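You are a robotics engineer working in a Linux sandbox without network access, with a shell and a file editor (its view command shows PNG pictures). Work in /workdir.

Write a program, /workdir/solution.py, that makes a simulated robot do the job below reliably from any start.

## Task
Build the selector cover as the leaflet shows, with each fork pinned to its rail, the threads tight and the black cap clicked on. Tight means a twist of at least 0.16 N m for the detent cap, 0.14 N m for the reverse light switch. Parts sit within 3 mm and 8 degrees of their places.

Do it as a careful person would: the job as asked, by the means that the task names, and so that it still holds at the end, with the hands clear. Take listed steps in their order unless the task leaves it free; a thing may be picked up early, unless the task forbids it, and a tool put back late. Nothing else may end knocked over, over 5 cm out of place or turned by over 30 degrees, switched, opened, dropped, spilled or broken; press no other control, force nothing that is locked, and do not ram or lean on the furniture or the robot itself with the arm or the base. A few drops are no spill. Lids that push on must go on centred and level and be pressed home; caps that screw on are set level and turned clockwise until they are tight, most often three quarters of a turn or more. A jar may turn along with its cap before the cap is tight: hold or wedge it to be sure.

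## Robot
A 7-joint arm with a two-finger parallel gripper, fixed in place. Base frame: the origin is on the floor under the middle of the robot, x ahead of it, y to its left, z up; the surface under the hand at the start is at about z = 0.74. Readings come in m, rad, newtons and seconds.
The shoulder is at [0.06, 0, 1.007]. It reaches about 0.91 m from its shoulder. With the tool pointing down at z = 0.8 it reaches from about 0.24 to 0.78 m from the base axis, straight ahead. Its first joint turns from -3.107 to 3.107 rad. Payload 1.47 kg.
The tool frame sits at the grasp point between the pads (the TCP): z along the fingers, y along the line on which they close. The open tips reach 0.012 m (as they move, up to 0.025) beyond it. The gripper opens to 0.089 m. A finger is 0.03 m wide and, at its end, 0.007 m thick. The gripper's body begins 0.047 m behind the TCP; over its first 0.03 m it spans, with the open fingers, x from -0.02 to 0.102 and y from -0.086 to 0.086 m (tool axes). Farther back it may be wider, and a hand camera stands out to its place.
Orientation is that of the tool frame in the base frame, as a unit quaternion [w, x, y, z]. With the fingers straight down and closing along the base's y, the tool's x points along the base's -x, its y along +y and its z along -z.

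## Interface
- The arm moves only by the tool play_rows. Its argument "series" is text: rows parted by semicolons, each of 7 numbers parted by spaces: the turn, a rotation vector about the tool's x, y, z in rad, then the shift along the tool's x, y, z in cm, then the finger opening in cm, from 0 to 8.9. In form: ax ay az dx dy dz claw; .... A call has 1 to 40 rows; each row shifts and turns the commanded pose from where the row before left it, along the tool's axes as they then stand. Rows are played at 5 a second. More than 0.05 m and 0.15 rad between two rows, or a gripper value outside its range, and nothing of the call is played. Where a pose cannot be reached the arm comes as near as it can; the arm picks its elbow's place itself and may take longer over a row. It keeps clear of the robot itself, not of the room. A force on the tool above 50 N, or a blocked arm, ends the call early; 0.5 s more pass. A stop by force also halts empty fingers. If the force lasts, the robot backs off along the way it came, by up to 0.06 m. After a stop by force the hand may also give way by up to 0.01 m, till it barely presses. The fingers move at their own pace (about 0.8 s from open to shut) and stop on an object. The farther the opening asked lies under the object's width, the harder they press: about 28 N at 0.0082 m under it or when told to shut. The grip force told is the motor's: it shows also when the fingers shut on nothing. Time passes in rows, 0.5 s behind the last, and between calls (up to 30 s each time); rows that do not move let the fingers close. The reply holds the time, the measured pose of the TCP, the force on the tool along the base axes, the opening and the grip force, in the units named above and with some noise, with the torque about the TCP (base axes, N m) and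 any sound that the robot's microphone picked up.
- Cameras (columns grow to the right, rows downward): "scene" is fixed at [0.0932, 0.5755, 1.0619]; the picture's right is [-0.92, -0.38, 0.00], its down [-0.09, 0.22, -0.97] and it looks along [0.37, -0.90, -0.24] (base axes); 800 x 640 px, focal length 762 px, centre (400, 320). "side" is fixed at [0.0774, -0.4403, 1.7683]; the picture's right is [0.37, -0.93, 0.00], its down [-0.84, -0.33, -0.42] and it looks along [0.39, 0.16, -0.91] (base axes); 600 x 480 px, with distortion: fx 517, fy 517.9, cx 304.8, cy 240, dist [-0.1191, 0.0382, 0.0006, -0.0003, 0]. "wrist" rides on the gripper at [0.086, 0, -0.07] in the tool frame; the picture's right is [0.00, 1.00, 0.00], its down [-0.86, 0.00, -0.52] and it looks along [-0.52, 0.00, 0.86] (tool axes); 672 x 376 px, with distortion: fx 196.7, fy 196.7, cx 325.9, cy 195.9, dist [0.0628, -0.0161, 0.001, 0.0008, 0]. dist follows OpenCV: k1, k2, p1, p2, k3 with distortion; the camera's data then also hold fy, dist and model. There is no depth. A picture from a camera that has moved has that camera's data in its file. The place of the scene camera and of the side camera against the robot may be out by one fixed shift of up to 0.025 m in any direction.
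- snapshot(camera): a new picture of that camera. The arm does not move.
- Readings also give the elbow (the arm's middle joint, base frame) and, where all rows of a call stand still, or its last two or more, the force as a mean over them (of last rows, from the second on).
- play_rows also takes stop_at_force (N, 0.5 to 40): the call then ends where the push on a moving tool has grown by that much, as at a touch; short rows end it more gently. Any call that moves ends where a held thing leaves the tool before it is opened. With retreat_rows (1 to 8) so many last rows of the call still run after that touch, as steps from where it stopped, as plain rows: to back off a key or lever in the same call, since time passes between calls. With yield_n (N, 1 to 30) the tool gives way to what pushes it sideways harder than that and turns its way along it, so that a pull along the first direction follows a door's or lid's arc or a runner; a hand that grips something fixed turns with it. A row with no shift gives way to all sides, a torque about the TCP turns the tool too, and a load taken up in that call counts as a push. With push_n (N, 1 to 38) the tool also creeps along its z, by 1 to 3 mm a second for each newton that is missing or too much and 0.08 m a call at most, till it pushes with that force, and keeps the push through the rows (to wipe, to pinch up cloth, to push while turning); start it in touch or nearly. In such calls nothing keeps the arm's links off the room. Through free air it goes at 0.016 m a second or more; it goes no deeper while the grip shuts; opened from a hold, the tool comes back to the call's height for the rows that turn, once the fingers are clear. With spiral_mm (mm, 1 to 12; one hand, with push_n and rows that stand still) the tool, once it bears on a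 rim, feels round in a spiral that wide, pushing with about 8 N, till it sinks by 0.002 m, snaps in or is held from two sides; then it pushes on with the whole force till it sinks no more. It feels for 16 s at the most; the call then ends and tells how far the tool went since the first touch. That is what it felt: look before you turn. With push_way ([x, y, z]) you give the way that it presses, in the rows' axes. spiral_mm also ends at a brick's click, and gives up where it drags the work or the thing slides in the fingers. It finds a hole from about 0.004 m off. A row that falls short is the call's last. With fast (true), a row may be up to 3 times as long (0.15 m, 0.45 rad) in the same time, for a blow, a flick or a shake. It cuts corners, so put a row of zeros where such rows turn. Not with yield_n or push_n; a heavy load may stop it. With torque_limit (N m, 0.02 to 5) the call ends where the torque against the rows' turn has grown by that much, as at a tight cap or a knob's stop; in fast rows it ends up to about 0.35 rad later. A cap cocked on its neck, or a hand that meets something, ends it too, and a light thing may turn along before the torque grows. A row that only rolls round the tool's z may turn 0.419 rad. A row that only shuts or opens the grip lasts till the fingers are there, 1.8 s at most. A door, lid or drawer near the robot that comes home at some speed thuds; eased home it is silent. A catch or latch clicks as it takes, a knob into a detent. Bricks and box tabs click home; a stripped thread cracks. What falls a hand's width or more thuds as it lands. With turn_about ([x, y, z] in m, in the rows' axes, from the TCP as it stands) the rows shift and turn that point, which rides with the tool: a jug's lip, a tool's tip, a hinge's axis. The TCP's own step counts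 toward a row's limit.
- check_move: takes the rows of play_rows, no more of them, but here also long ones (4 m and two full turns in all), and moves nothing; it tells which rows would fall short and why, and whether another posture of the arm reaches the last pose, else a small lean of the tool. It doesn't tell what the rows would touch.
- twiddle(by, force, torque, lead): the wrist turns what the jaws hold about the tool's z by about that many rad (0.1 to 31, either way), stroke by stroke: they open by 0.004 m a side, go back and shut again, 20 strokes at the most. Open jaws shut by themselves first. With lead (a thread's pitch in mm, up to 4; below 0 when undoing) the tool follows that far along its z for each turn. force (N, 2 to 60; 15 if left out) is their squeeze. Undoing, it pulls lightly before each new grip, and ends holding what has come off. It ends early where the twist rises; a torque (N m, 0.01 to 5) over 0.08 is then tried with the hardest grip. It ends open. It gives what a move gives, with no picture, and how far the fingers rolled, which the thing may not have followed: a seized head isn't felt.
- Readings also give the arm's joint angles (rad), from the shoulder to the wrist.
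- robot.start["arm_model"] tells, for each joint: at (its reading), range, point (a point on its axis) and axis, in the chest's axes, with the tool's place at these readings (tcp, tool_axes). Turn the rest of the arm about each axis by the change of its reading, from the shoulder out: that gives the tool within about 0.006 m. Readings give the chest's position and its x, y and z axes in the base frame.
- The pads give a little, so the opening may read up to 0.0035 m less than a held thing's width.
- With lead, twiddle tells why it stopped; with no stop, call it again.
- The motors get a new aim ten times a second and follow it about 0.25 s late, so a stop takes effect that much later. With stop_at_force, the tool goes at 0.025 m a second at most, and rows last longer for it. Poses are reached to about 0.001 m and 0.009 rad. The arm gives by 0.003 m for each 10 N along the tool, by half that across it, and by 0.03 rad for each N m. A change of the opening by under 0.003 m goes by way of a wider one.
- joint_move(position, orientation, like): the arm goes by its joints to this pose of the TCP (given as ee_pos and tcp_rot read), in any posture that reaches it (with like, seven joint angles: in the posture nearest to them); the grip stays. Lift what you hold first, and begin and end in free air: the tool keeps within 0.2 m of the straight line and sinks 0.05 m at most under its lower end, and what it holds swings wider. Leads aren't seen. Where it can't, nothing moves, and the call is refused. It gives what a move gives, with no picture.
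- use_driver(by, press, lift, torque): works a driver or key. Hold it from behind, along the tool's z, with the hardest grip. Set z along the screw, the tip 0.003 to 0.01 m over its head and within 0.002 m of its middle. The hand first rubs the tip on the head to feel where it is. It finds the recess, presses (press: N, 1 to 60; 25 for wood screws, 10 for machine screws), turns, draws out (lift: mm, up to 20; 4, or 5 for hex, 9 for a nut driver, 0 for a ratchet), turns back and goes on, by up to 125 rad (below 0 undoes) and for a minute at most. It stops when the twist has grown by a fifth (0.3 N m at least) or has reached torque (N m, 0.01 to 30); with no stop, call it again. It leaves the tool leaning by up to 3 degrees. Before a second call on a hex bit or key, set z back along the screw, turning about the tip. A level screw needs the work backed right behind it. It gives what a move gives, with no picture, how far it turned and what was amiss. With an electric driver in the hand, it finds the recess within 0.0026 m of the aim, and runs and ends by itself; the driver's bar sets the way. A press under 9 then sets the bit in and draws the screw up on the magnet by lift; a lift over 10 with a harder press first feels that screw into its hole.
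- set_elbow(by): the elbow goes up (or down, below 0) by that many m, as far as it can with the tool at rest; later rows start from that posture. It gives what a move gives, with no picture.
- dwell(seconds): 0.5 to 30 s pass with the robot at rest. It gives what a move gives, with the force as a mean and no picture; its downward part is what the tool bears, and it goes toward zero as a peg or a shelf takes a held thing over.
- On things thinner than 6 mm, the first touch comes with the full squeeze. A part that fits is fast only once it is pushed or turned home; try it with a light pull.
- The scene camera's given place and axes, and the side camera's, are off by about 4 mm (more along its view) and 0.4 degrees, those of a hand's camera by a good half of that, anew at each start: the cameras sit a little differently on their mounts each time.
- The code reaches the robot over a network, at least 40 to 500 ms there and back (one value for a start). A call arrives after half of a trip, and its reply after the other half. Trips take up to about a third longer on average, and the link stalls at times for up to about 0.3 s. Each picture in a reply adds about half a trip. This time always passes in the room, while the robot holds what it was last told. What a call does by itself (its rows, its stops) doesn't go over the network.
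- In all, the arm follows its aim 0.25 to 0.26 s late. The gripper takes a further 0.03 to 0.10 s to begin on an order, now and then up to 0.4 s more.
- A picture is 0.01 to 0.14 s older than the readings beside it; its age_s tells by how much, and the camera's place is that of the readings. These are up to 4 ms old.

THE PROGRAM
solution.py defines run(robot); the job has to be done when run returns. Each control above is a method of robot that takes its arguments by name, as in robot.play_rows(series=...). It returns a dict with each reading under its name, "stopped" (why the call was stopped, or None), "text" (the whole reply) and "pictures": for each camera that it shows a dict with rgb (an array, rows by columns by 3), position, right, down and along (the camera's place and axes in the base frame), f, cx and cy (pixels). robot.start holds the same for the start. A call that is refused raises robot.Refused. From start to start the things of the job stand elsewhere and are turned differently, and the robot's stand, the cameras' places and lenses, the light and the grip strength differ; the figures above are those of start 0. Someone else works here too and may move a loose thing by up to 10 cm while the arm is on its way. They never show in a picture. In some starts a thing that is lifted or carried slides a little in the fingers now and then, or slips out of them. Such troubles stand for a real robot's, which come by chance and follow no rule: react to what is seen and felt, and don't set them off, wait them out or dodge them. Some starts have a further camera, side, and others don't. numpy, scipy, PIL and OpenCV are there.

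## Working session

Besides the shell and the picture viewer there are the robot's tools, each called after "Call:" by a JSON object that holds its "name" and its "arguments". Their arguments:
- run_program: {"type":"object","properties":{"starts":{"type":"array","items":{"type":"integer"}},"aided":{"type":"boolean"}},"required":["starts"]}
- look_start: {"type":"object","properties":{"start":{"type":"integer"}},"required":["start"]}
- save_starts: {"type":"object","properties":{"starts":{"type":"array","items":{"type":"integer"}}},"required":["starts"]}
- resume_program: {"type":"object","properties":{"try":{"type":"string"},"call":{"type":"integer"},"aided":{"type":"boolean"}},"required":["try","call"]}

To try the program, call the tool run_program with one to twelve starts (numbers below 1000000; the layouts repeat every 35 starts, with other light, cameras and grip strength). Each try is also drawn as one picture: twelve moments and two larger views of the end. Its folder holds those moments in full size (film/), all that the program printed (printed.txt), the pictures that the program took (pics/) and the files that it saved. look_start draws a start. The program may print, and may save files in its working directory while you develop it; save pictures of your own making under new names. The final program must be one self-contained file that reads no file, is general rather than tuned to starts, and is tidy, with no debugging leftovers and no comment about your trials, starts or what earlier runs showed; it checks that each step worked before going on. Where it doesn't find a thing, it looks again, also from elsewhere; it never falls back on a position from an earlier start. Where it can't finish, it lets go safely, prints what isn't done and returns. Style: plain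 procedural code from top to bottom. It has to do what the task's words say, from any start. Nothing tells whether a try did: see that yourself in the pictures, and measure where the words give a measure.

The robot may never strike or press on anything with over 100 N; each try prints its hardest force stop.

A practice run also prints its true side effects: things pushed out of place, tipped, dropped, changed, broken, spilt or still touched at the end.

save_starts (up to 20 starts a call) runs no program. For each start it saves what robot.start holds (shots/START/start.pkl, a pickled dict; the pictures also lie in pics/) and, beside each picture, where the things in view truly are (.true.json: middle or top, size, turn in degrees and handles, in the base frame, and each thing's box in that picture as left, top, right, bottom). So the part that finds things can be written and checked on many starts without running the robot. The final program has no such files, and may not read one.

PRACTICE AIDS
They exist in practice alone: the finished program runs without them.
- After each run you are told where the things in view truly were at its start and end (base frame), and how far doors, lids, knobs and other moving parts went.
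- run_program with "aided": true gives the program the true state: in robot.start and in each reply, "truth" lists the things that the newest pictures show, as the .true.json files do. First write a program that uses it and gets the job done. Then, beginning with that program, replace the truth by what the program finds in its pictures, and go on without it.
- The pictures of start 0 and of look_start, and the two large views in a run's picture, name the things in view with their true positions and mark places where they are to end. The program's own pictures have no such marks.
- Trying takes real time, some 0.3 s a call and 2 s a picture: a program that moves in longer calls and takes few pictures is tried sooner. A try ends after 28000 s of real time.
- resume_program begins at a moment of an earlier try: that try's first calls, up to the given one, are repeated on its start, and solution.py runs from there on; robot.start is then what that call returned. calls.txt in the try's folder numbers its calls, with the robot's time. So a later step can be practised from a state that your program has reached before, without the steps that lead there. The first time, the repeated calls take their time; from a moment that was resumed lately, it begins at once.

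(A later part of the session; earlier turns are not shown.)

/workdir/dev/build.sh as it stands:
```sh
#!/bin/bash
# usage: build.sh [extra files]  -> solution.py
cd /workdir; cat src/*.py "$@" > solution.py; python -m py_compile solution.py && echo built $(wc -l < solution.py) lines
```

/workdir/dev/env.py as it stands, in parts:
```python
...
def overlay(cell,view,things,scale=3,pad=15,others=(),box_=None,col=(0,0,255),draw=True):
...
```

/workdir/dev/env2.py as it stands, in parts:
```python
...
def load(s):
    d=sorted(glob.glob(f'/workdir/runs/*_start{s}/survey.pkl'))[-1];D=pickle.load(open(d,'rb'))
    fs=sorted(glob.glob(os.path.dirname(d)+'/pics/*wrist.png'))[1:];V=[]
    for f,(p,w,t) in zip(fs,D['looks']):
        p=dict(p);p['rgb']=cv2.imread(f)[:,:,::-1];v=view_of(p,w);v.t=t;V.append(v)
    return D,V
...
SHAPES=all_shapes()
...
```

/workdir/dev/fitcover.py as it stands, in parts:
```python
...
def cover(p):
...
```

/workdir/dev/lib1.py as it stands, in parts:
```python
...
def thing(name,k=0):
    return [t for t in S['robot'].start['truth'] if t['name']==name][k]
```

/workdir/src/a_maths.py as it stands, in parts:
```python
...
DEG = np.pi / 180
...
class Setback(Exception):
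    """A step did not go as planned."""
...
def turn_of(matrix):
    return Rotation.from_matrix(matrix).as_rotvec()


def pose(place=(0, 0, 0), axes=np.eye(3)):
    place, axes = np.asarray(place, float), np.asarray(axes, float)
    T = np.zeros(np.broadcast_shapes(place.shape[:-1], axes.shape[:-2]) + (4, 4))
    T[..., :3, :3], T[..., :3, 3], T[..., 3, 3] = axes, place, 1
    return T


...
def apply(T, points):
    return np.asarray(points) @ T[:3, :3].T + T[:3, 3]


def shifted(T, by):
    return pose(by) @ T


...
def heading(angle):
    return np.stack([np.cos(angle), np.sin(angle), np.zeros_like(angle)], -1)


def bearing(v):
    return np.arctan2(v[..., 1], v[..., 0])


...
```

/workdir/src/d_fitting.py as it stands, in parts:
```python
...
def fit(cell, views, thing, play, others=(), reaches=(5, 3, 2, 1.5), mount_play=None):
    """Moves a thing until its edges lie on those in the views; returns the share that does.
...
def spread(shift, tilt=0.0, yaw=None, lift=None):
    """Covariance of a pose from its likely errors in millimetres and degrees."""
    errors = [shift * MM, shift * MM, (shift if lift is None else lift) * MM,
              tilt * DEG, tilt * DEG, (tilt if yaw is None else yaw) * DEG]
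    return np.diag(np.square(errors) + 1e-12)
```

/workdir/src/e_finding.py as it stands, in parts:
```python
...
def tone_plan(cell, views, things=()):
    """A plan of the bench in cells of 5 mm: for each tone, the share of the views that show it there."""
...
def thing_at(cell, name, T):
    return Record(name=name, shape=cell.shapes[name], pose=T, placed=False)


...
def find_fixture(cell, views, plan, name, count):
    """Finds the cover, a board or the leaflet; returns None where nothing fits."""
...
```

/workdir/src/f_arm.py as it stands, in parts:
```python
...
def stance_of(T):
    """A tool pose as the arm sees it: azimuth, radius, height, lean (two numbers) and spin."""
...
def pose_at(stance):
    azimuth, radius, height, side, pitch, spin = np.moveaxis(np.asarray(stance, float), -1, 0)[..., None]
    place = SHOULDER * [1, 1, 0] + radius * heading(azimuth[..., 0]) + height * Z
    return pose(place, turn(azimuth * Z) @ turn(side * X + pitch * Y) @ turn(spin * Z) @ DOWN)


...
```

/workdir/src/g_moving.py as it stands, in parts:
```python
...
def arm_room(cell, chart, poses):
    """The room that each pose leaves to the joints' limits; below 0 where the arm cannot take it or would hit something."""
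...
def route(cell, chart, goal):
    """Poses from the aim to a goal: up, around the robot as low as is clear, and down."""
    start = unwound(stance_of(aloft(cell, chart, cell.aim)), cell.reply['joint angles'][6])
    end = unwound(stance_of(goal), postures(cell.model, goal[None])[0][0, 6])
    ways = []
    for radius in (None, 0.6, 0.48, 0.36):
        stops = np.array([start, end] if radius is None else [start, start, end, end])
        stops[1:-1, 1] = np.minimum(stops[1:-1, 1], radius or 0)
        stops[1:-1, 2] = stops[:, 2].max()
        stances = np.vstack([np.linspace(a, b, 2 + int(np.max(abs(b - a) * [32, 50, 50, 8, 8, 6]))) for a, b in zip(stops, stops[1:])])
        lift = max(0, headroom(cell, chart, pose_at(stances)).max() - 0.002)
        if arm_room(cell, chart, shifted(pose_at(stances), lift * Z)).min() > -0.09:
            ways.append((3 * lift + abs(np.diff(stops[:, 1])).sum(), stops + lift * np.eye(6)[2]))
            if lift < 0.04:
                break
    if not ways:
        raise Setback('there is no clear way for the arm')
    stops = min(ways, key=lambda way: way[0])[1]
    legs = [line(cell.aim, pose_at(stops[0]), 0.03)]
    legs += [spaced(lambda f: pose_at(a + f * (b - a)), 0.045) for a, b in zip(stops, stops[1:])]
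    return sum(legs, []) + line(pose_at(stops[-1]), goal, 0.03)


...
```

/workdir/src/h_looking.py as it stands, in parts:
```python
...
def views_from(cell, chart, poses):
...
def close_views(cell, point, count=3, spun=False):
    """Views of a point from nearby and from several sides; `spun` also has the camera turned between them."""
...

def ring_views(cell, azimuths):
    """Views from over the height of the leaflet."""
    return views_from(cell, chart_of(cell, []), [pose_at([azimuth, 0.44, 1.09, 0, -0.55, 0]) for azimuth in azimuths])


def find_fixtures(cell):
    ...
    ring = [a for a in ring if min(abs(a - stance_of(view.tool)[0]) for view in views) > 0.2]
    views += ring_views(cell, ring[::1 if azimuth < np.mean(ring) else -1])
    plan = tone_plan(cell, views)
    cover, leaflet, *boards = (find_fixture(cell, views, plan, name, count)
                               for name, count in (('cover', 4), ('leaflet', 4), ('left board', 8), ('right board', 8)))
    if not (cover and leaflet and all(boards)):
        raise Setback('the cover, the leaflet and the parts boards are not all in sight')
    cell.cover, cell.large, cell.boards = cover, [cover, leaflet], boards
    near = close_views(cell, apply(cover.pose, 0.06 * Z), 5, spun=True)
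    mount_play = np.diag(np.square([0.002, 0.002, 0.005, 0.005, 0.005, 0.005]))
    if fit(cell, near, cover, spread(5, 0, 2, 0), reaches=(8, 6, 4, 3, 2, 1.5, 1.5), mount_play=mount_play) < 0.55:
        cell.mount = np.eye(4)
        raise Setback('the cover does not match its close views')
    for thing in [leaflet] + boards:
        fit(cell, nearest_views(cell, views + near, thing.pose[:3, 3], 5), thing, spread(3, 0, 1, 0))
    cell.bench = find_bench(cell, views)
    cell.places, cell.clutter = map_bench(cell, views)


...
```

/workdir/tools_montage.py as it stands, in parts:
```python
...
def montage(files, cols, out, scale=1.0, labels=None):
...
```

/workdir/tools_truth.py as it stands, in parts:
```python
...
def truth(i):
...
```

Call:
{"name": "run_program", "arguments": {"starts": [0,1,2,3,4,5,6,7,8,9,10,11]}}

```text
start 0: the program ran to its end; ended at 125 s after 75 calls; force stops 0; side effects: none; picture: runs/017_start0/film.png
truly, at the start (base frame, m): selector cover middle [0.524, -0.335, 0.771], turned -94.0 degrees; big shift fork middle [0.374, 0.118, 0.771], turned 179.0 degrees; selector rail middle [0.392, -0.044, 0.758], turned -177.0 degrees; fork pin middle [0.276, 0.034, 0.747], turned -2.0 degrees; detent plunger middle [0.417, -0.405, 0.759], turned -94.0 degrees; detent spring middle [0.361, 0.08, 0.745], turned -180.0 degrees; small shift fork middle [0.397, -0.458, 0.768], turned 12.0 degrees; selector rail middle [0.477, -0.623, 0.758], turned 32.0 degrees; fork pin middle [0.361, -0.389, 0.757], turned -102.0 degrees; detent plunger middle [0.598, -0.59, 0.759], turned -85.0 degrees; detent spring middle [0.271, -0.334, 0.748], turned 165.0 degrees; interlock plunger middle [0.589, -0.046, 0.747], turned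 62.0 degrees; detent cap middle [0.291, -0.217, 0.759], turned -177.0 degrees; detent cap middle [0.5, -0.497, 0.769], turned -38.0 degrees; reverse light switch middle [0.292, -0.395, 0.76], turned 119.0 degrees; breather cap middle [0.38, -0.35, 0.747], turned 86.0 degrees
truly, at the end (base frame, m): selector cover middle [0.524, -0.335, 0.771], turned -94.0 degrees; big shift fork middle [0.374, 0.118, 0.771], turned 179.0 degrees; selector rail middle [0.392, -0.044, 0.758], turned -177.0 degrees; fork pin middle [0.276, 0.034, 0.747], turned -2.0 degrees; detent plunger middle [0.417, -0.405, 0.759], turned -94.0 degrees; detent spring middle [0.361, 0.08, 0.745], turned -180.0 degrees; small shift fork middle [0.397, -0.458, 0.768], turned 12.0 degrees; selector rail middle [0.477, -0.623, 0.758], turned 32.0 degrees; fork pin middle [0.361, -0.389, 0.757], turned -102.0 degrees; detent plunger middle [0.598, -0.59, 0.759], turned -85.0 degrees; detent spring middle [0.271, -0.334, 0.748], turned 165.0 degrees; interlock plunger middle [0.589, -0.046, 0.747], turned 62.0 degrees; detent cap middle [0.291, -0.217, 0.759], turned -177.0 degrees; detent cap middle [0.5, -0.497, 0.769], turned -38.0 degrees; reverse light switch middle [0.292, -0.395, 0.76], turned 119.0 degrees; breather cap middle [0.38, -0.35, 0.747], turned 86.0 degrees

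start 1: the program ran to its end; ended at 113 s after 78 calls; force stops 0; side effects: none; picture: runs/017_start1/film.png
truly, at the start (base frame, m): selector cover middle [0.517, 0.172, 0.771], turned 54.0 degrees; big shift fork middle [0.453, 0.385, 0.781], turned 123.0 degrees; selector rail middle [0.355, 0.527, 0.754], turned 122.0 degrees; fork pin middle [0.343, 0.097, 0.757], turned -63.0 degrees; detent plunger middle [0.186, 0.306, 0.759], turned -151.0 degrees; detent spring middle [0.339, 0.397, 0.758], turned -124.0 degrees; small shift fork middle [0.643, 0.296, 0.768], turned 41.0 degrees; selector rail middle [0.716, -0.106, 0.757], turned -115.0 degrees; fork pin middle [0.859, 0.039, 0.757], turned -54.0 degrees; detent plunger middle [0.583, 0.05, 0.759], turned -131.0 degrees; detent spring middle [0.637, -0.134, 0.748], turned 26.0 degrees; interlock plunger middle [0.225, 0.253, 0.747], turned 108.0 degrees; detent cap middle [0.158, 0.433, 0.759], turned -150.0 degrees; detent cap middle [0.504, -0.015, 0.759], turned -55.0 degrees; reverse light switch middle [0.803, 0.141, 0.76], turned -114.0 degrees; breather cap middle [0.832, 0.085, 0.747], turned 103.0 degrees
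truly, at the end (base frame, m): selector cover middle [0.517, 0.172, 0.771], turned 54.0 degrees; big shift fork middle [0.453, 0.385, 0.781], turned 123.0 degrees; selector rail middle [0.355, 0.527, 0.754], turned 122.0 degrees; fork pin middle [0.343, 0.097, 0.757], turned -63.0 degrees; detent plunger middle [0.186, 0.306, 0.759], turned -151.0 degrees; detent spring middle [0.339, 0.397, 0.758], turned -124.0 degrees; small shift fork middle [0.643, 0.296, 0.768], turned 41.0 degrees; selector rail middle [0.716, -0.106, 0.757], turned -115.0 degrees; fork pin middle [0.859, 0.039, 0.757], turned -54.0 degrees; detent plunger middle [0.583, 0.05, 0.759], turned -131.0 degrees; detent spring middle [0.637, -0.134, 0.748], turned 26.0 degrees; interlock plunger middle [0.225, 0.253, 0.747], turned 108.0 degrees; detent cap middle [0.158, 0.433, 0.759], turned -150.0 degrees; detent cap middle [0.504, -0.015, 0.759], turned -55.0 degrees; reverse light switch middle [0.803, 0.141, 0.76], turned -114.0 degrees; breather cap middle [0.832, 0.085, 0.747], turned 103.0 degrees

start 2: the program ran to its end; ended at 25 s after 27 calls; force stops 0; side effects: none; picture: runs/017_start2/film.png
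truly, at the start (base frame, m): selector cover middle [0.599, 0.354, 0.771], turned -45.0 degrees; big shift fork middle [0.431, 0.344, 0.771], turned 125.0 degrees; selector rail middle [0.25, 0.556, 0.755], turned 79.0 degrees; fork pin middle [0.559, 0.135, 0.757], turned 20.0 degrees; detent plunger middle [0.344, 0.345, 0.769], turned -13.0 degrees; detent spring middle [0.316, 0.303, 0.748], turned 10.0 degrees; small shift fork middle [0.437, 0.243, 0.768], turned 75.0 degrees; selector rail middle [0.724, -0.011, 0.757], turned -119.0 degrees; fork pin middle [0.88, 0.131, 0.757], turned 13.0 degrees; detent plunger middle [0.756, 0.303, 0.759], turned -42.0 degrees; detent spring middle [0.549, 0.178, 0.748], turned 163.0 degrees; interlock plunger middle [0.264, 0.408, 0.757], turned -14.0 degrees; detent cap middle [0.443, 0.414, 0.769], turned 44.0 degrees; detent cap middle [0.803, 0.092, 0.769], turned -4.0 degrees; reverse light switch middle [0.602, 0.186, 0.76], turned 56.0 degrees; breather cap middle [0.513, 0.219, 0.747], turned -163.0 degrees
truly, at the end (base frame, m): selector cover middle [0.599, 0.354, 0.771], turned -45.0 degrees; big shift fork middle [0.431, 0.344, 0.771], turned 125.0 degrees; selector rail middle [0.25, 0.556, 0.755], turned 79.0 degrees; fork pin middle [0.559, 0.135, 0.757], turned 20.0 degrees; detent plunger middle [0.344, 0.345, 0.769], turned -13.0 degrees; detent spring middle [0.316, 0.303, 0.748], turned 10.0 degrees; small shift fork middle [0.437, 0.243, 0.768], turned 75.0 degrees; selector rail middle [0.724, -0.011, 0.757], turned -119.0 degrees; fork pin middle [0.88, 0.131, 0.757], turned 13.0 degrees; detent plunger middle [0.756, 0.303, 0.759], turned -42.0 degrees; detent spring middle [0.549,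 0.178, 0.748], turned 163.0 degrees; interlock plunger middle [0.264, 0.408, 0.757], turned -14.0 degrees; detent cap middle [0.443, 0.414, 0.769], turned 44.0 degrees; detent cap middle [0.803, 0.092, 0.769], turned -4.0 degrees; reverse light switch middle [0.602, 0.186, 0.76], turned 56.0 degrees; breather cap middle [0.513, 0.219, 0.747], turned -163.0 degrees

start 3: the program ran to its end; ended at 116 s after 73 calls; force stops 0; side effects: none; picture: runs/017_start3/film.png
truly, at the start (base frame, m): selector cover middle [0.648, 0.217, 0.771], turned 48.0 degrees; big shift fork middle [0.575, 0.431, 0.761], turned 70.0 degrees; selector rail middle [0.258, 0.523, 0.753], turned 52.0 degrees; fork pin middle [0.535, 0.453, 0.757], turned 99.0 degrees; detent plunger middle [0.318, 0.223, 0.759], turned -140.0 degrees; detent spring middle [0.47, 0.081, 0.748], turned -158.0 degrees; small shift fork middle [0.688, -0.156, 0.768], turned 69.0 degrees; selector rail middle [0.886, -0.176, 0.752], turned -140.0 degrees; fork pin middle [0.781, 0.152, 0.757], turned 126.0 degrees; detent plunger middle [0.496, 0.152, 0.759], turned -26.0 degrees; detent spring middle [0.703, -0.045, 0.758], turned -62.0 degrees; interlock plunger middle [0.266, 0.269, 0.747], turned 67.0 degrees; detent cap middle [0.43, 0.191, 0.759], turned 169.0 degrees; detent cap middle [0.575, 0.022, 0.759], turned -140.0 degrees; reverse light switch middle [0.617, -0.05, 0.76], turned 103.0 degrees; breather cap middle [0.866, 0.093, 0.747], turned 123.0 degrees
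truly, at the end (base frame, m): selector cover middle [0.648, 0.217, 0.771], turned 48.0 degrees; big shift fork middle [0.575, 0.431, 0.761], turned 70.0 degrees; selector rail middle [0.258, 0.523, 0.753], turned 52.0 degrees; fork pin middle [0.535, 0.453, 0.757], turned 99.0 degrees; detent plunger middle [0.318, 0.223, 0.759], turned -140.0 degrees; detent spring middle [0.47, 0.081, 0.748], turned -158.0 degrees; small shift fork middle [0.688, -0.156, 0.768], turned 69.0 degrees; selector rail middle [0.886, -0.176, 0.752], turned -140.0 degrees; fork pin middle [0.781, 0.152, 0.757], turned 126.0 degrees; detent plunger middle [0.496, 0.152, 0.759], turned -26.0 degrees; detent spring middle [0.703, -0.045, 0.758], turned -62.0 degrees; interlock plunger middle [0.266, 0.269, 0.747], turned 67.0 degrees; detent cap middle [0.43, 0.191, 0.759], turned 169.0 degrees; detent cap middle [0.575, 0.022, 0.759], turned -140.0 degrees; reverse light switch middle [0.617, -0.05, 0.76], turned 103.0 degrees; breather cap middle [0.866, 0.093, 0.747], turned 123.0 degrees

start 4: the program ran to its end; ended at 72 s after 28 calls; force stops 0; side effects: none; picture: runs/017_start4/film.png
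truly, at the start (base frame, m): selector cover middle [0.611, 0.355, 0.771], turned -44.0 degrees; big shift fork middle [0.366, 0.262, 0.771], turned -26.0 degrees; selector rail middle [0.334, 0.531, 0.758], turned -102.0 degrees; fork pin middle [0.523, 0.499, 0.757], turned -10.0 degrees; detent plunger middle [0.264, 0.468, 0.769], turned 28.0 degrees; detent spring middle [0.274, 0.415, 0.758], turned -124.0 degrees; small shift fork middle [0.855, 0.137, 0.778], turned 174.0 degrees; selector rail middle [0.522, 0.074, 0.748], turned 42.0 degrees; fork pin middle [0.598, 0.225, 0.757], turned -157.0 degrees; detent plunger middle [0.769, -0.029, 0.769], turned -146.0 degrees; detent spring middle [0.806, 0.009, 0.758], turned -89.0 degrees; interlock plunger middle [0.508, 0.573, 0.747], turned 2.0 degrees; detent cap middle [0.277, 0.352, 0.759], turned -91.0 degrees; detent cap middle [0.498, 0.252, 0.759], turned 11.0 degrees; reverse light switch middle [0.753, 0.117, 0.77], turned -148.0 degrees; breather cap middle [0.572, 0.089, 0.752], turned 34.0 degrees
truly, at the end (base frame, m): selector cover middle [0.611, 0.355, 0.771], turned -44.0 degrees; big shift fork middle [0.366, 0.262, 0.771], turned -26.0 degrees; selector rail middle [0.334, 0.531, 0.758], turned -102.0 degrees; fork pin middle [0.523, 0.499, 0.757], turned -10.0 degrees; detent plunger middle [0.264, 0.468, 0.769], turned 28.0 degrees; detent spring middle [0.274, 0.415, 0.758], turned -124.0 degrees; small shift fork middle [0.855, 0.137, 0.778], turned 174.0 degrees; selector rail middle [0.522, 0.074, 0.748], turned 42.0 degrees; fork pin middle [0.598, 0.225, 0.757], turned -157.0 degrees; detent plunger middle [0.769, -0.029, 0.769], turned -146.0 degrees; detent spring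 middle [0.806, 0.009, 0.758], turned -89.0 degrees; interlock plunger middle [0.508, 0.573, 0.747], turned 2.0 degrees; detent cap middle [0.277, 0.352, 0.759], turned -91.0 degrees; detent cap middle [0.498, 0.252, 0.759], turned 11.0 degrees; reverse light switch middle [0.753, 0.117, 0.77], turned -148.0 degrees; breather cap middle [0.572, 0.089, 0.752], turned 34.0 degrees

start 5: the program ran to its end; ended at 124 s after 76 calls; force stops 0; side effects: none; picture: runs/017_start5/film.png
truly, at the start (base frame, m): selector cover middle [0.486, 0.525, 0.771], turned -51.0 degrees; big shift fork middle [0.361, 0.435, 0.771], turned -54.0 degrees; selector rail middle [0.144, 0.551, 0.758], turned 33.0 degrees; fork pin middle [0.2, 0.701, 0.756], turned 21.0 degrees; detent plunger middle [0.078, 0.537, 0.759], turned -154.0 degrees; detent spring middle [0.135, 0.627, 0.758], turned 91.0 degrees; small shift fork middle [0.715, 0.105, 0.768], turned -73.0 degrees; selector rail middle [0.672, 0.401, 0.748], turned 78.0 degrees; fork pin middle [0.404, 0.266, 0.757], turned -180.0 degrees; detent plunger middle [0.422, 0.196, 0.759], turned -54.0 degrees; detent spring middle [0.558, 0.313, 0.758], turned 101.0 degrees; interlock plunger middle [0.308, 0.758, 0.747], turned 73.0 degrees; detent cap middle [0.112, 0.494, 0.759], turned -17.0 degrees; detent cap middle [0.64, 0.045, 0.754], turned 46.0 degrees; reverse light switch middle [0.518, 0.136, 0.76], turned -16.0 degrees; breather cap middle [0.627, 0.127, 0.757], turned -125.0 degrees
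truly, at the end (base frame, m): selector cover middle [0.486, 0.525, 0.771], turned -51.0 degrees; big shift fork middle [0.361, 0.435, 0.771], turned -54.0 degrees; selector rail middle [0.144, 0.551, 0.758], turned 33.0 degrees; fork pin middle [0.2, 0.701, 0.756], turned 21.0 degrees; detent plunger middle [0.078, 0.537, 0.759], turned -154.0 degrees; detent spring middle [0.135, 0.627, 0.758], turned 91.0 degrees; small shift fork middle [0.715, 0.105, 0.768], turned -73.0 degrees; selector rail middle [0.672, 0.401, 0.748], turned 78.0 degrees; fork pin middle [0.404, 0.266, 0.757], turned -180.0 degrees; detent plunger middle [0.422, 0.196, 0.759], turned -54.0 degrees; detent spring middle [0.558, 0.313, 0.758], turned 101.0 degrees; interlock plunger middle [0.308, 0.758, 0.747], turned 73.0 degrees; detent cap middle [0.112, 0.494, 0.759], turned -17.0 degrees; detent cap middle [0.64, 0.045, 0.754], turned 46.0 degrees; reverse light switch middle [0.518, 0.136, 0.76], turned -16.0 degrees; breather cap middle [0.627, 0.127, 0.757], turned -125.0 degrees

start 6: the program ran to its end; ended at 129 s after 81 calls; force stops 0; side effects: none; picture: runs/017_start6/film.png
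truly, at the start (base frame, m): selector cover middle [0.528, -0.23, 0.771], turned -90.0 degrees; big shift fork middle [0.47, 0.111, 0.781], turned 84.0 degrees; selector rail middle [0.594, 0.043, 0.748], turned -102.0 degrees; fork pin middle [0.392, 0.166, 0.756], turned 27.0 degrees; detent plunger middle [0.381, 0.013, 0.769], turned 72.0 degrees; detent spring middle [0.512, 0.04, 0.758], turned -115.0 degrees; small shift fork middle [0.547, -0.428, 0.778], turned -136.0 degrees; selector rail middle [0.265, -0.393, 0.748], turned 8.0 degrees; fork pin middle [0.445, -0.373, 0.757], turned 5.0 degrees; detent plunger middle [0.588, -0.49, 0.759], turned -62.0 degrees; detent spring middle [0.345, -0.353, 0.748], turned -63.0 degrees; interlock plunger middle [0.357, -0.3, 0.747], turned 133.0 degrees; detent cap middle [0.61, -0.074, 0.759], turned -43.0 degrees; detent cap middle [0.371, -0.462, 0.769], turned 76.0 degrees; reverse light switch middle [0.418, -0.202, 0.76], turned 51.0 degrees; breather cap middle [0.367, -0.669, 0.747], turned -88.0 degrees
truly, at the end (base frame, m): selector cover middle [0.528, -0.23, 0.771], turned -90.0 degrees; big shift fork middle [0.47, 0.111, 0.781], turned 84.0 degrees; selector rail middle [0.594, 0.043, 0.748], turned -102.0 degrees; fork pin middle [0.392, 0.166, 0.756], turned 27.0 degrees; detent plunger middle [0.381, 0.013, 0.769], turned 72.0 degrees; detent spring middle [0.512, 0.04, 0.758], turned -115.0 degrees; small shift fork middle [0.547, -0.428, 0.778], turned -136.0 degrees; selector rail middle [0.265, -0.393, 0.748], turned 8.0 degrees; fork pin middle [0.445, -0.373, 0.757], turned 5.0 degrees; detent plunger middle [0.588, -0.49, 0.759], turned -62.0 degrees; detent spring middle [0.345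, -0.353, 0.748], turned -63.0 degrees; interlock plunger middle [0.357, -0.3, 0.747], turned 133.0 degrees; detent cap middle [0.61, -0.074, 0.759], turned -43.0 degrees; detent cap middle [0.371, -0.462, 0.769], turned 76.0 degrees; reverse light switch middle [0.418, -0.202, 0.76], turned 51.0 degrees; breather cap middle [0.367, -0.669, 0.747], turned -88.0 degrees

start 7: the program ran to its end; ended at 126 s after 87 calls; force stops 0; side effects: none; picture: runs/017_start7/film.png
truly, at the start (base frame, m): selector cover middle [0.471, 0.4, 0.771], turned -45.0 degrees; big shift fork middle [0.307, 0.38, 0.771], turned -116.0 degrees; selector rail middle [0.215, 0.555, 0.758], turned -138.0 degrees; fork pin middle [0.363, 0.583, 0.757], turned 172.0 degrees; detent plunger middle [0.326, 0.595, 0.769], turned 123.0 degrees; detent spring middle [0.04, 0.539, 0.745], turned -44.0 degrees; small shift fork middle [0.698, 0.273, 0.768], turned 26.0 degrees; selector rail middle [0.646, 0.034, 0.755], turned -103.0 degrees; fork pin middle [0.398, 0.284, 0.757], turned -148.0 degrees; detent plunger middle [0.345, 0.204, 0.759], turned 87.0 degrees; detent spring middle [0.454, 0.256, 0.748], turned -162.0 degrees; interlock plunger middle [0.186, 0.416, 0.757], turned -139.0 degrees; detent cap middle [0.102, 0.645, 0.759], turned 162.0 degrees; detent cap middle [0.373, 0.148, 0.759], turned -77.0 degrees; reverse light switch middle [0.461, 0.072, 0.76], turned -26.0 degrees; breather cap middle [0.419, 0.117, 0.747], turned 85.0 degrees
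truly, at the end (base frame, m): selector cover middle [0.471, 0.4, 0.771], turned -45.0 degrees; big shift fork middle [0.307, 0.38, 0.771], turned -116.0 degrees; selector rail middle [0.215, 0.555, 0.758], turned -138.0 degrees; fork pin middle [0.363, 0.583, 0.757], turned 172.0 degrees; detent plunger middle [0.326, 0.595, 0.769], turned 123.0 degrees; detent spring middle [0.04, 0.539, 0.745], turned -44.0 degrees; small shift fork middle [0.698, 0.273, 0.768], turned 26.0 degrees; selector rail middle [0.646, 0.034, 0.755], turned -103.0 degrees; fork pin middle [0.398, 0.284, 0.757], turned -148.0 degrees; detent plunger middle [0.345, 0.204, 0.759], turned 87.0 degrees; detent spring middle [0.454, 0.256, 0.748], turned -162.0 degrees; interlock plunger middle [0.186, 0.416, 0.757], turned -139.0 degrees; detent cap middle [0.102, 0.645, 0.759], turned 162.0 degrees; detent cap middle [0.373, 0.148, 0.759], turned -77.0 degrees; reverse light switch middle [0.461, 0.072, 0.76], turned -26.0 degrees; breather cap middle [0.419, 0.117, 0.747], turned 85.0 degrees

start 8: the program ran to its end; ended at 116 s after 85 calls; force stops 0; side effects: none; picture: runs/017_start8/film.png
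truly, at the start (base frame, m): selector cover middle [0.536, 0.281, 0.771], turned -45.0 degrees; big shift fork middle [0.416, 0.334, 0.77], turned -121.0 degrees; selector rail middle [0.416, 0.515, 0.748], turned 84.0 degrees; fork pin middle [0.462, 0.431, 0.757], turned 87.0 degrees; detent plunger middle [0.203, 0.291, 0.759], turned -160.0 degrees; detent spring middle [0.279, 0.277, 0.758], turned 87.0 degrees; small shift fork middle [0.489, -0.012, 0.768], turned -145.0 degrees; selector rail middle [0.628, -0.074, 0.758], turned -145.0 degrees; fork pin middle [0.724, 0.102, 0.756], turned -149.0 degrees; detent plunger middle [0.682, 0.23, 0.759], turned 115.0 degrees; detent spring middle [0.466, 0.168, 0.748], turned -83.0 degrees; interlock plunger middle [0.173, 0.374, 0.757], turned 142.0 degrees; detent cap middle [0.387, 0.152, 0.759], turned -90.0 degrees; detent cap middle [0.45, 0.047, 0.759], turned 56.0 degrees; reverse light switch middle [0.657, 0.171, 0.77], turned 9.0 degrees; breather cap middle [0.762, -0.104, 0.747], turned -128.0 degrees
truly, at the end (base frame, m): selector cover middle [0.536, 0.281, 0.771], turned -45.0 degrees; big shift fork middle [0.416, 0.334, 0.77], turned -121.0 degrees; selector rail middle [0.416, 0.515, 0.748], turned 84.0 degrees; fork pin middle [0.462, 0.431, 0.757], turned 87.0 degrees; detent plunger middle [0.203, 0.291, 0.759], turned -160.0 degrees; detent spring middle [0.279, 0.277, 0.758], turned 87.0 degrees; small shift fork middle [0.489, -0.012, 0.768], turned -145.0 degrees; selector rail middle [0.628, -0.074, 0.758], turned -145.0 degrees; fork pin middle [0.724, 0.102, 0.756], turned -149.0 degrees; detent plunger middle [0.682, 0.23, 0.759], turned 115.0 degrees; detent spring middle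 [0.466, 0.168, 0.748], turned -83.0 degrees; interlock plunger middle [0.173, 0.374, 0.757], turned 142.0 degrees; detent cap middle [0.387, 0.152, 0.759], turned -90.0 degrees; detent cap middle [0.45, 0.047, 0.759], turned 56.0 degrees; reverse light switch middle [0.657, 0.171, 0.77], turned 9.0 degrees; breather cap middle [0.762, -0.104, 0.747], turned -128.0 degrees

start 9: the program ran to its end; ended at 112 s after 76 calls; force stops 0; side effects: none; picture: runs/017_start9/film.png
truly, at the start (base frame, m): selector cover middle [0.473, 0.216, 0.771], turned -44.0 degrees; big shift fork middle [0.527, 0.359, 0.771], turned 122.0 degrees; selector rail middle [0.152, 0.525, 0.754], turned 81.0 degrees; fork pin middle [0.317, 0.264, 0.757], turned -134.0 degrees; detent plunger middle [0.566, 0.401, 0.759], turned 138.0 degrees; detent spring middle [0.48, 0.387, 0.748], turned 1.0 degrees; small shift fork middle [0.799, 0.217, 0.768], turned 73.0 degrees; selector rail middle [0.759, -0.076, 0.755], turned -92.0 degrees; fork pin middle [0.655, -0.078, 0.757], turned -56.0 degrees; detent plunger middle [0.618, 0.154, 0.759], turned -120.0 degrees; detent spring middle [0.827, 0.078, 0.758], turned 32.0 degrees; interlock plunger middle [0.34, 0.521, 0.765], turned 4.0 degrees; detent cap middle [0.446, 0.369, 0.754], turned 58.0 degrees; detent cap middle [0.592, -0.062, 0.759], turned -152.0 degrees; reverse light switch middle [0.749, 0.271, 0.76], turned -94.0 degrees; breather cap middle [0.642, 0.192, 0.747], turned 122.0 degrees
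truly, at the end (base frame, m): selector cover middle [0.473, 0.216, 0.771], turned -44.0 degrees; big shift fork middle [0.527, 0.359, 0.771], turned 122.0 degrees; selector rail middle [0.152, 0.525, 0.754], turned 81.0 degrees; fork pin middle [0.317, 0.264, 0.757], turned -134.0 degrees; detent plunger middle [0.566, 0.401, 0.759], turned 138.0 degrees; detent spring middle [0.48, 0.387, 0.748], turned 1.0 degrees; small shift fork middle [0.799, 0.217, 0.768], turned 73.0 degrees; selector rail middle [0.759, -0.076, 0.755], turned -92.0 degrees; fork pin middle [0.655, -0.078, 0.757], turned -56.0 degrees; detent plunger middle [0.618, 0.154, 0.759], turned -120.0 degrees; detent spring middle [0.827, 0.078, 0.758], turned 32.0 degrees; interlock plunger middle [0.34, 0.521, 0.765], turned 4.0 degrees; detent cap middle [0.446, 0.369, 0.754], turned 58.0 degrees; detent cap middle [0.592, -0.062, 0.759], turned -152.0 degrees; reverse light switch middle [0.749, 0.271, 0.76], turned -94.0 degrees; breather cap middle [0.642, 0.192, 0.747], turned 122.0 degrees

start 10: the program ran to its end; ended at 70 s after 25 calls; force stops 0; side effects: none; picture: runs/017_start10/film.png
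truly, at the start (base frame, m): selector cover middle [0.392, 0.461, 0.771], turned -45.0 degrees; big shift fork middle [0.255, 0.59, 0.781], turned -60.0 degrees; selector rail middle [0.023, 0.681, 0.756], turned 134.0 degrees; fork pin middle [0.308, 0.339, 0.757], turned 143.0 degrees; detent plunger middle [0.232, 0.731, 0.759], turned -69.0 degrees; detent spring middle [0.142, 0.596, 0.758], turned -94.0 degrees; small shift fork middle [0.602, 0.159, 0.778], turned 89.0 degrees; selector rail middle [0.393, 0.174, 0.748], turned 132.0 degrees; fork pin middle [0.289, 0.418, 0.757], turned 17.0 degrees; detent plunger middle [0.342, 0.375, 0.759], turned 136.0 degrees; detent spring middle [0.643, 0.094, 0.748], turned -43.0 degrees; interlock plunger middle [0.211, 0.441, 0.747], turned 64.0 degrees; detent cap middle [0.114, 0.752, 0.769], turned -4.0 degrees; detent cap middle [0.518, 0.035, 0.754], turned 169.0 degrees; reverse light switch middle [0.4, 0.295, 0.76], turned -78.0 degrees; breather cap middle [0.578, 0.419, 0.747], turned 122.0 degrees
truly, at the end (base frame, m): selector cover middle [0.392, 0.461, 0.771], turned -45.0 degrees; big shift fork middle [0.255, 0.59, 0.781], turned -60.0 degrees; selector rail middle [0.023, 0.681, 0.756], turned 134.0 degrees; fork pin middle [0.308, 0.339, 0.757], turned 143.0 degrees; detent plunger middle [0.232, 0.731, 0.759], turned -69.0 degrees; detent spring middle [0.142, 0.596, 0.758], turned -94.0 degrees; small shift fork middle [0.602, 0.159, 0.778], turned 89.0 degrees; selector rail middle [0.393, 0.174, 0.748], turned 132.0 degrees; fork pin middle [0.289, 0.418, 0.757], turned 17.0 degrees; detent plunger middle [0.342, 0.375, 0.759], turned 136.0 degrees; detent spring middle [0.643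, 0.094, 0.748], turned -43.0 degrees; interlock plunger middle [0.211, 0.441, 0.747], turned 64.0 degrees; detent cap middle [0.114, 0.752, 0.769], turned -4.0 degrees; detent cap middle [0.518, 0.035, 0.754], turned 169.0 degrees; reverse light switch middle [0.4, 0.295, 0.76], turned -78.0 degrees; breather cap middle [0.578, 0.419, 0.747], turned 122.0 degrees

start 11: the program ran to its end; ended at 137 s after 79 calls; force stops 0; side effects: none; picture: runs/017_start11/film.png
truly, at the start (base frame, m): selector cover middle [0.532, -0.275, 0.771], turned -173.0 degrees; big shift fork middle [0.583, -0.091, 0.771], turned -179.0 degrees; selector rail middle [0.325, 0.122, 0.756], turned -104.0 degrees; fork pin middle [0.294, 0.026, 0.757], turned -29.0 degrees; detent plunger middle [0.613, -0.02, 0.759], turned -80.0 degrees; detent spring middle [0.559, 0.037, 0.748], turned 121.0 degrees; small shift fork middle [0.305, -0.398, 0.768], turned 177.0 degrees; selector rail middle [0.333, -0.571, 0.757], turned 11.0 degrees; fork pin middle [0.461, -0.623, 0.756], turned -99.0 degrees; detent plunger middle [0.29, -0.437, 0.759], turned -176.0 degrees; detent spring middle [0.586, -0.461, 0.748], turned -167.0 degrees; interlock plunger middle [0.456, 0.067, 0.757], turned 76.0 degrees; detent cap middle [0.387, 0.058, 0.769], turned -88.0 degrees; detent cap middle [0.507, -0.403, 0.769], turned 110.0 degrees; reverse light switch middle [0.35, -0.248, 0.76], turned 125.0 degrees; breather cap middle [0.273, -0.486, 0.747], turned 175.0 degrees
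truly, at the end (base frame, m): selector cover middle [0.532, -0.275, 0.771], turned -173.0 degrees; big shift fork middle [0.583, -0.091, 0.771], turned -179.0 degrees; selector rail middle [0.325, 0.122, 0.756], turned -104.0 degrees; fork pin middle [0.294, 0.026, 0.757], turned -29.0 degrees; detent plunger middle [0.613, -0.02, 0.759], turned -80.0 degrees; detent spring middle [0.559, 0.037, 0.748], turned 121.0 degrees; small shift fork middle [0.305, -0.398, 0.768], turned 177.0 degrees; selector rail middle [0.333, -0.571, 0.757], turned 11.0 degrees; fork pin middle [0.461, -0.623, 0.756], turned -99.0 degrees; detent plunger middle [0.29, -0.437, 0.759], turned -176.0 degrees; detent spring middle [0.586, -0.461, 0.748], turned -167.0 degrees; interlock plunger middle [0.456, 0.067, 0.757], turned 76.0 degrees; detent cap middle [0.387, 0.058, 0.769], turned -88.0 degrees; detent cap middle [0.507, -0.403, 0.769], turned 110.0 degrees; reverse light switch middle [0.35, -0.248, 0.76], turned 125.0 degrees; breather cap middle [0.273, -0.486, 0.747], turned 175.0 degrees
```

```bash
cd /workdir; for d in runs/017*; do echo $d $(grep -v '^ ' $d/log.txt | grep -v WARN| cut -c1-150); done; grep -A8 -m1 WARN runs/017_start0/log.txt
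```

```text
runs/017_start0 fixtures 58.8 10 12.109576386 [-0.59 -1.44 -5.74] survey 124.6 34 13.405901947 178.016
runs/017_start1 fixtures 59.3 11 12.765430454 [-0.38 1.32 2.71] survey 112.7 36 13.988995583 179.068
runs/017_start10 Traceback (most recent call last): <run_path>.Setback: the cover does not match its close views
runs/017_start11 fixtures 63.8 10 14.004345394 [ 0.98 -0.61 1.12] survey 136.4 34 15.314685295 181.54
runs/017_start2 NOROUTE [ 0.09 0.4 1.09 -0. -0. 3.05] [ 0.09 0.44 1.09 0. -0.55 0. ] NOROUTE [ 0.09 0.4 1.09 -0. -0. 3.05] [-0.52 0.44 1.09 -0. -0.55 0. ] NOROUTE [ 0.09 0.4 1.09 -0. -0. 3.05] [ 0.58 0.44 1.09 0. -0.55 0. ] NOROUTE [ 0.09 0.4 1.09 -0. -0. 3.05] [ 1.13 0.44 1.09 0. -0.55 -0. ] NOROUTE [ 0.09 0.4 1.09 -0. -0. 3.05] [ 1.68 0.44 1.09 0. -0.55 0. ] NOROUTE [ 0.09 0.4 1.09 -0. -0. 3.05] [ 0.45 0.68 0.83 0. -0. 2.73] NOROUTE [ 0.09 0.4 1.09 -0. -0. 3.05] [ 0.56 0.63 0.83 0. -0. 0.53] NOROUTE [ 0.09 0.4 1.09 -0. -0. 3.05] [ 0.61 0.72 0.83 0. -0. -1.59] NOROUTE [ 0.09 0.4 1.09 -0. -0. 3.05] [ 0.52 0.58 0.82 0. -0. 1.61] NOROUTE [ 0.09 0.4 1.09 -0. -0. 3.05] [ 0.51 0.59 0.82 0. -0. -0.46] fixtures 5.4 10 14.077427412 [-0.12 0.14 -1.36] NOROUTE [ 0.09 0.4 1.09 -0. -0. 3.05] [ 1.32 0.39 0.84 -0. -0.25 -0. ] NOROUTE [ 0.09 0.4 1.09 -0. -0. 3.05] [ 0.95 0.39 0.84 0. -0.25 0. ] NOROUTE [ 0.09 0.4 1.09 -0. -0. 3.05] [ 0.58 0.39 0.84 0. -0.25 0. ] NOROUTE [ 0.09 0.4 1.09 -0. -0. 3.05] [ 0.21 0.39 0.84 -0. -0.25 -0. ] NOROUTE [ 0.09 0.4 1.09 -0. -0. 3.05] [ 0.01 0.55 0.84 -0. -0.45 -0. ] NOROUTE [ 0.09 0.4 1.09 -0. -0. 3.05] [ 0.29 0.55 0.84 0. -0.45 0. ] NOROUTE [ 0.09 0.4 1.09 -0. -0. 3.05] [ 0.58 0.55 0.84 -0. -0.45 -0. ] NOROUTE [ 0.09 0.4 1.09 -0. -0. 3.05] [ 0.86 0.55 0.84 -0. -0.45 -0. ] NOROUTE [ 0.09 0.4 1.09 -0. -0. 3.05] [ 1.04 0.7 0.84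 -0. -0.55 -0. ] NOROUTE [ 0.09 0.4 1.09 -0. -0. 3.05] [ 0.81 0.7 0.84 0. -0.55 -0. ] NOROUTE [ 0.09 0.4 1.09 -0. -0. 3.05] [ 0.58 0.7 0.84 0. -0.55 0. ] NOROUTE [ 0.09 0.4 1.09 -0. -0. 3.05] [ 0.35 0.7 0.84 0. -0.55 0. ] NOROUTE [ 0.09 0.4 1.09 -0. -0. 3.05] [ 0.12 0.7 0.84 -0. -0.55 -0. ] NOROUTE [ 0.09 0.4 1.09 -0. -0. 3.05] [-0.11 0.7 0.84 0. -0.55 -0. ] NOROUTE [ 0.09 0.4 1.09 -0. -0. 3.05] [-0.34 0.7 0.84 -0. -0.55 -0. ] survey 5.4 25 15.363936136 178.52
runs/017_start3 fixtures 60.3 10 14.66023377 [-1.37 -1.69 0.56] survey 115.8 33 15.762912749 180.92
runs/017_start4 Traceback (most recent call last): <run_path>.Setback: the cover does not match its close views
runs/017_start5 fixtures 68.0 10 15.210506874 [ 0.4 -0.85 -2.22] survey 124.0 32 16.269103608 200.0
runs/017_start6 fixtures 57.3 10 12.753355909 [ 0.12 -0.28 -0.6 ] survey 128.9 37 14.12369668 186.436
runs/017_start7 fixtures 60.5 11 13.494600918 [-0.3 2. 0.93] survey 126.2 39 14.934978689 184.252
runs/017_start8 fixtures 53.2 10 14.617198921 [1.76 1.41 3.8 ] survey 115.4 39 15.985618179 182.112
runs/017_start9 fixtures 57.8 10 13.679401063 [-0.29 -1.29 0.09] survey 112.0 35 14.925724237 178.14
WARN Mean of empty slice.   File "solution.py", line 1088, in close_views
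    chosen.sort(key=lambda k: spins[k] * np.sign(np.mean(spins[chosen]) - stance_of(cell.aim)[5]))
  File "solution.py", line 1088, in <lambda>
    chosen.sort(key=lambda k: spins[k] * np.sign(np.mean(spins[chosen]) - stance_of(cell.aim)[5]))
    return _methods._mean(a, axis=axis, dtype=dtype,
    warnings.warn("Mean of empty slice.", RuntimeWarning, stacklevel=2)
```

```bash
cd /workdir; python - <<'E'
exec(open('/workdir/dev/env2.py').read())
ims=[]
for s in (4,10):
    D,V=load(s);cell=Record(mount=np.eye(4),shapes=SHAPES);H=V[:-5]
    c=find_fixture(cell,H,tone_plan(cell,H),'cover',4);t=[t for t in truth(s) if 'cover' in t['name']][0]
    print(s,len(V),c.merit,c.pose[:3,3],bearing(c.pose[:3,0])/DEG,t['centre'],t['yaw'])
    mp=np.diag(np.square([0.002, 0.002, 0.005, 0.005, 0.005, 0.005]))
    print(fit(cell,V[-5:],c,spread(5,0,2,0),reaches=(8,6,4,3,2,1.5,1.5),mount_play=mp),cell.mount[:3,3]*1000)
    for v in V[-5:]: print([round(fit(cell,[v],Record(**vars(c)),spread(0.1),reaches=(1.5,)),2)],end='')
    ims+=[overlay(cell,v,[c],1,box_=(0,0,672,376)) for v in V[-5:-2]]
montage(ims,3,'tmp/a.png',scale=0.8)
E
```

```text
4 10 0.35167926694327417 [0.6123 0.362  0.74  ] -43.65883102678826 [0.611, 0.355, 0.771] -44.0
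0.2557083476092345 [-0.8117 -0.0442  0.3861]
[np.float64(0.31)][np.float64(0.2)][np.float64(0.33)][np.float64(0.26)][np.float64(0.2)]10 10 0.4285366608747741 [0.3903 0.466  0.74  ] -44.93378154491351 [0.392, 0.461, 0.771] -45.0
0.3632658141778626 [ 0.5564 -0.8478 -0.146 ]
[np.float64(0.78)][np.float64(0.27)][np.float64(0.33)][np.float64(0.35)][np.float64(0.19)]
```

View /workdir/tmp/a.png

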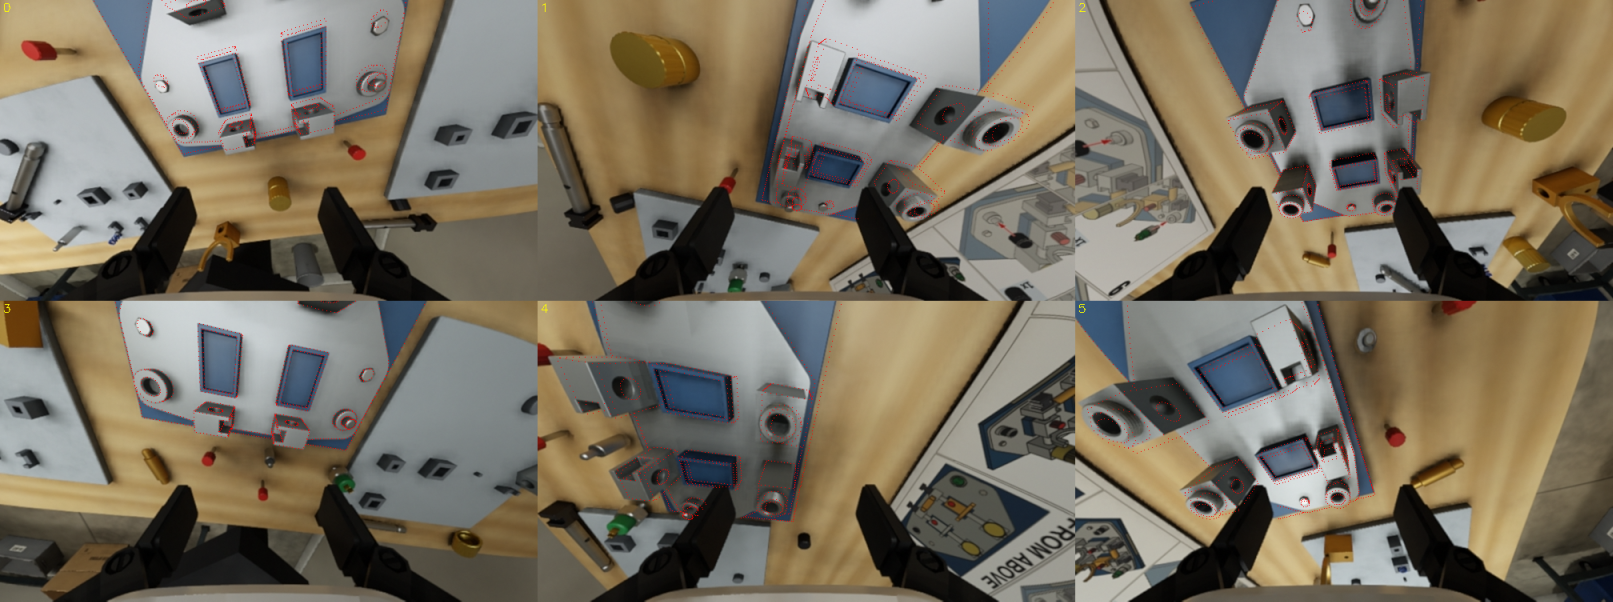

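```bash
cd /workdir; python - <<'E'
p='src/h_looking.py';s=open(p).read()
s=s.replace("""    chosen.sort(key=lambda k: spins[k] * np.sign(np.mean(spins[chosen]) - stance_of(cell.aim)[5]))
    return views_from(cell, chart, poses[chosen])
""","""    chosen.sort(key=lambda k: spins[k])
    backward = chosen and 2 * stance_of(cell.aim)[5] > spins[chosen[0]] + spins[chosen[-1]]
    return views_from(cell, chart, poses[chosen[::-1] if backward else chosen])
""")
a=s.index("    near = close_views(cell, apply(cover.pose, 0.06");b=s.index("    for thing in [leaflet] + boards")
s=s[:a]+'''    near = close_views(cell, apply(cover.pose, 0.04 * Z), 5, spun=True)
    mount_play = np.diag(np.square([0.002, 0.002, 0.005, 0.005, 0.005, 0.005]))
    home_in(cell, near, cover)
    if fit(cell, near + views[-2:], cover, spread(5, 0, 2, 0), reaches=(8, 6, 4, 3, 2, 1.5, 1.5), mount_play=mount_play) < 0.55:
        cell.mount = np.eye(4)
        raise Setback('the cover does not match its close views')
'''+s[b:]
s=s.replace('''def ring_views(''','''def home_in(cell, views, thing, others=()):
    """Fits a flat-standing thing whose pose may be out by a centimetre."""
    tries = [thing_at(cell, thing.name, shifted(thing.pose, by)) for by in [0 * X, *0.007 * heading(np.arange(6) * np.pi / 3)]]
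    supports = [fit(cell, views[:3], guess, spread(5, 0, 2, 0), others, reaches=(8, 6, 4, 3)) for guess in tries]
    thing.pose = tries[np.argmax(supports)].pose


def ring_views(''')
open(p,'w').write(s)
p='src/g_moving.py';s=open(p).read()
s=s.replace("""        if arm_room(cell, chart, shifted(pose_at(stances), lift * Z)).min() > -0.09:
""","""        room = arm_room(cell, chart, shifted(pose_at(stances), lift * Z))
        if room.min() > min(-0.08, max(room[0], -0.5) - 0.01):
""")
open(p,'w').write(s)
E
python - <<'E'
exec(open('/workdir/dev/env2.py').read())
for s in (4,10,0,1,3,5,8):
    D,V=load(s);V=V[:D.get('n',10)];cell=Record(mount=np.eye(4),shapes=SHAPES);H=V[:-5]
    c=find_fixture(cell,H,tone_plan(cell,H),'cover',4);t=[t for t in truth(s) if 'cover' in t['name']][0]
    mp=np.diag(np.square([0.002, 0.002, 0.005, 0.005, 0.005, 0.005]));t0=time.time()
    home_in(cell,V[-5:],c);t1=time.time()
    print(s,round(fit(cell,V[-5:]+H[-2:],c,spread(5,0,2,0),reaches=(8,6,4,3,2,1.5,1.5),mount_play=mp),2),cell.mount[:3,3]*1000,turn_of(cell.mount[:3,:3])/DEG,(c.pose[:2,3]-t['centre'][:2])*1000,round(t1-t0,1),round(time.time()-t1,1))
E
bash dev/build.sh dev/s1.py
```

```text
4 0.7 [ 2.292  -1.0217  1.8295] [-0.1628  0.2002 -0.066 ] [-0.2427  0.2458] 0.7 0.5
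10 0.69 [1.9295 0.7607 1.2444] [-0.2762  0.2236  0.1293] [ 0.2608 -0.1558] 0.7 0.4
0 0.72 [-0.5324 -1.377  -5.7166] [ 0.1411  0.0303 -0.235 ] [-0.0618 -0.2377] 0.7 0.4
1 0.74 [-0.4813  1.3676  2.711 ] [-0.0016  0.2632  0.1457] [ 0.1828 -0.0892] 0.7 0.5
3 0.71 [-1.588  -1.6256  0.5426] [-0.2652 -0.0642 -0.0974] [0.4528 0.69  ] 0.8 0.5
5 0.76 [ 0.3311 -0.8825 -2.2379] [-0.2216  0.1929  0.0215] [0.1314 0.1893] 0.9 0.5
8 0.76 [1.4639 1.3496 3.6964] [ 0.0548  0.0177 -0.2329] [-0.0175  0.6177] 0.7 0.4
built 1197 lines
```

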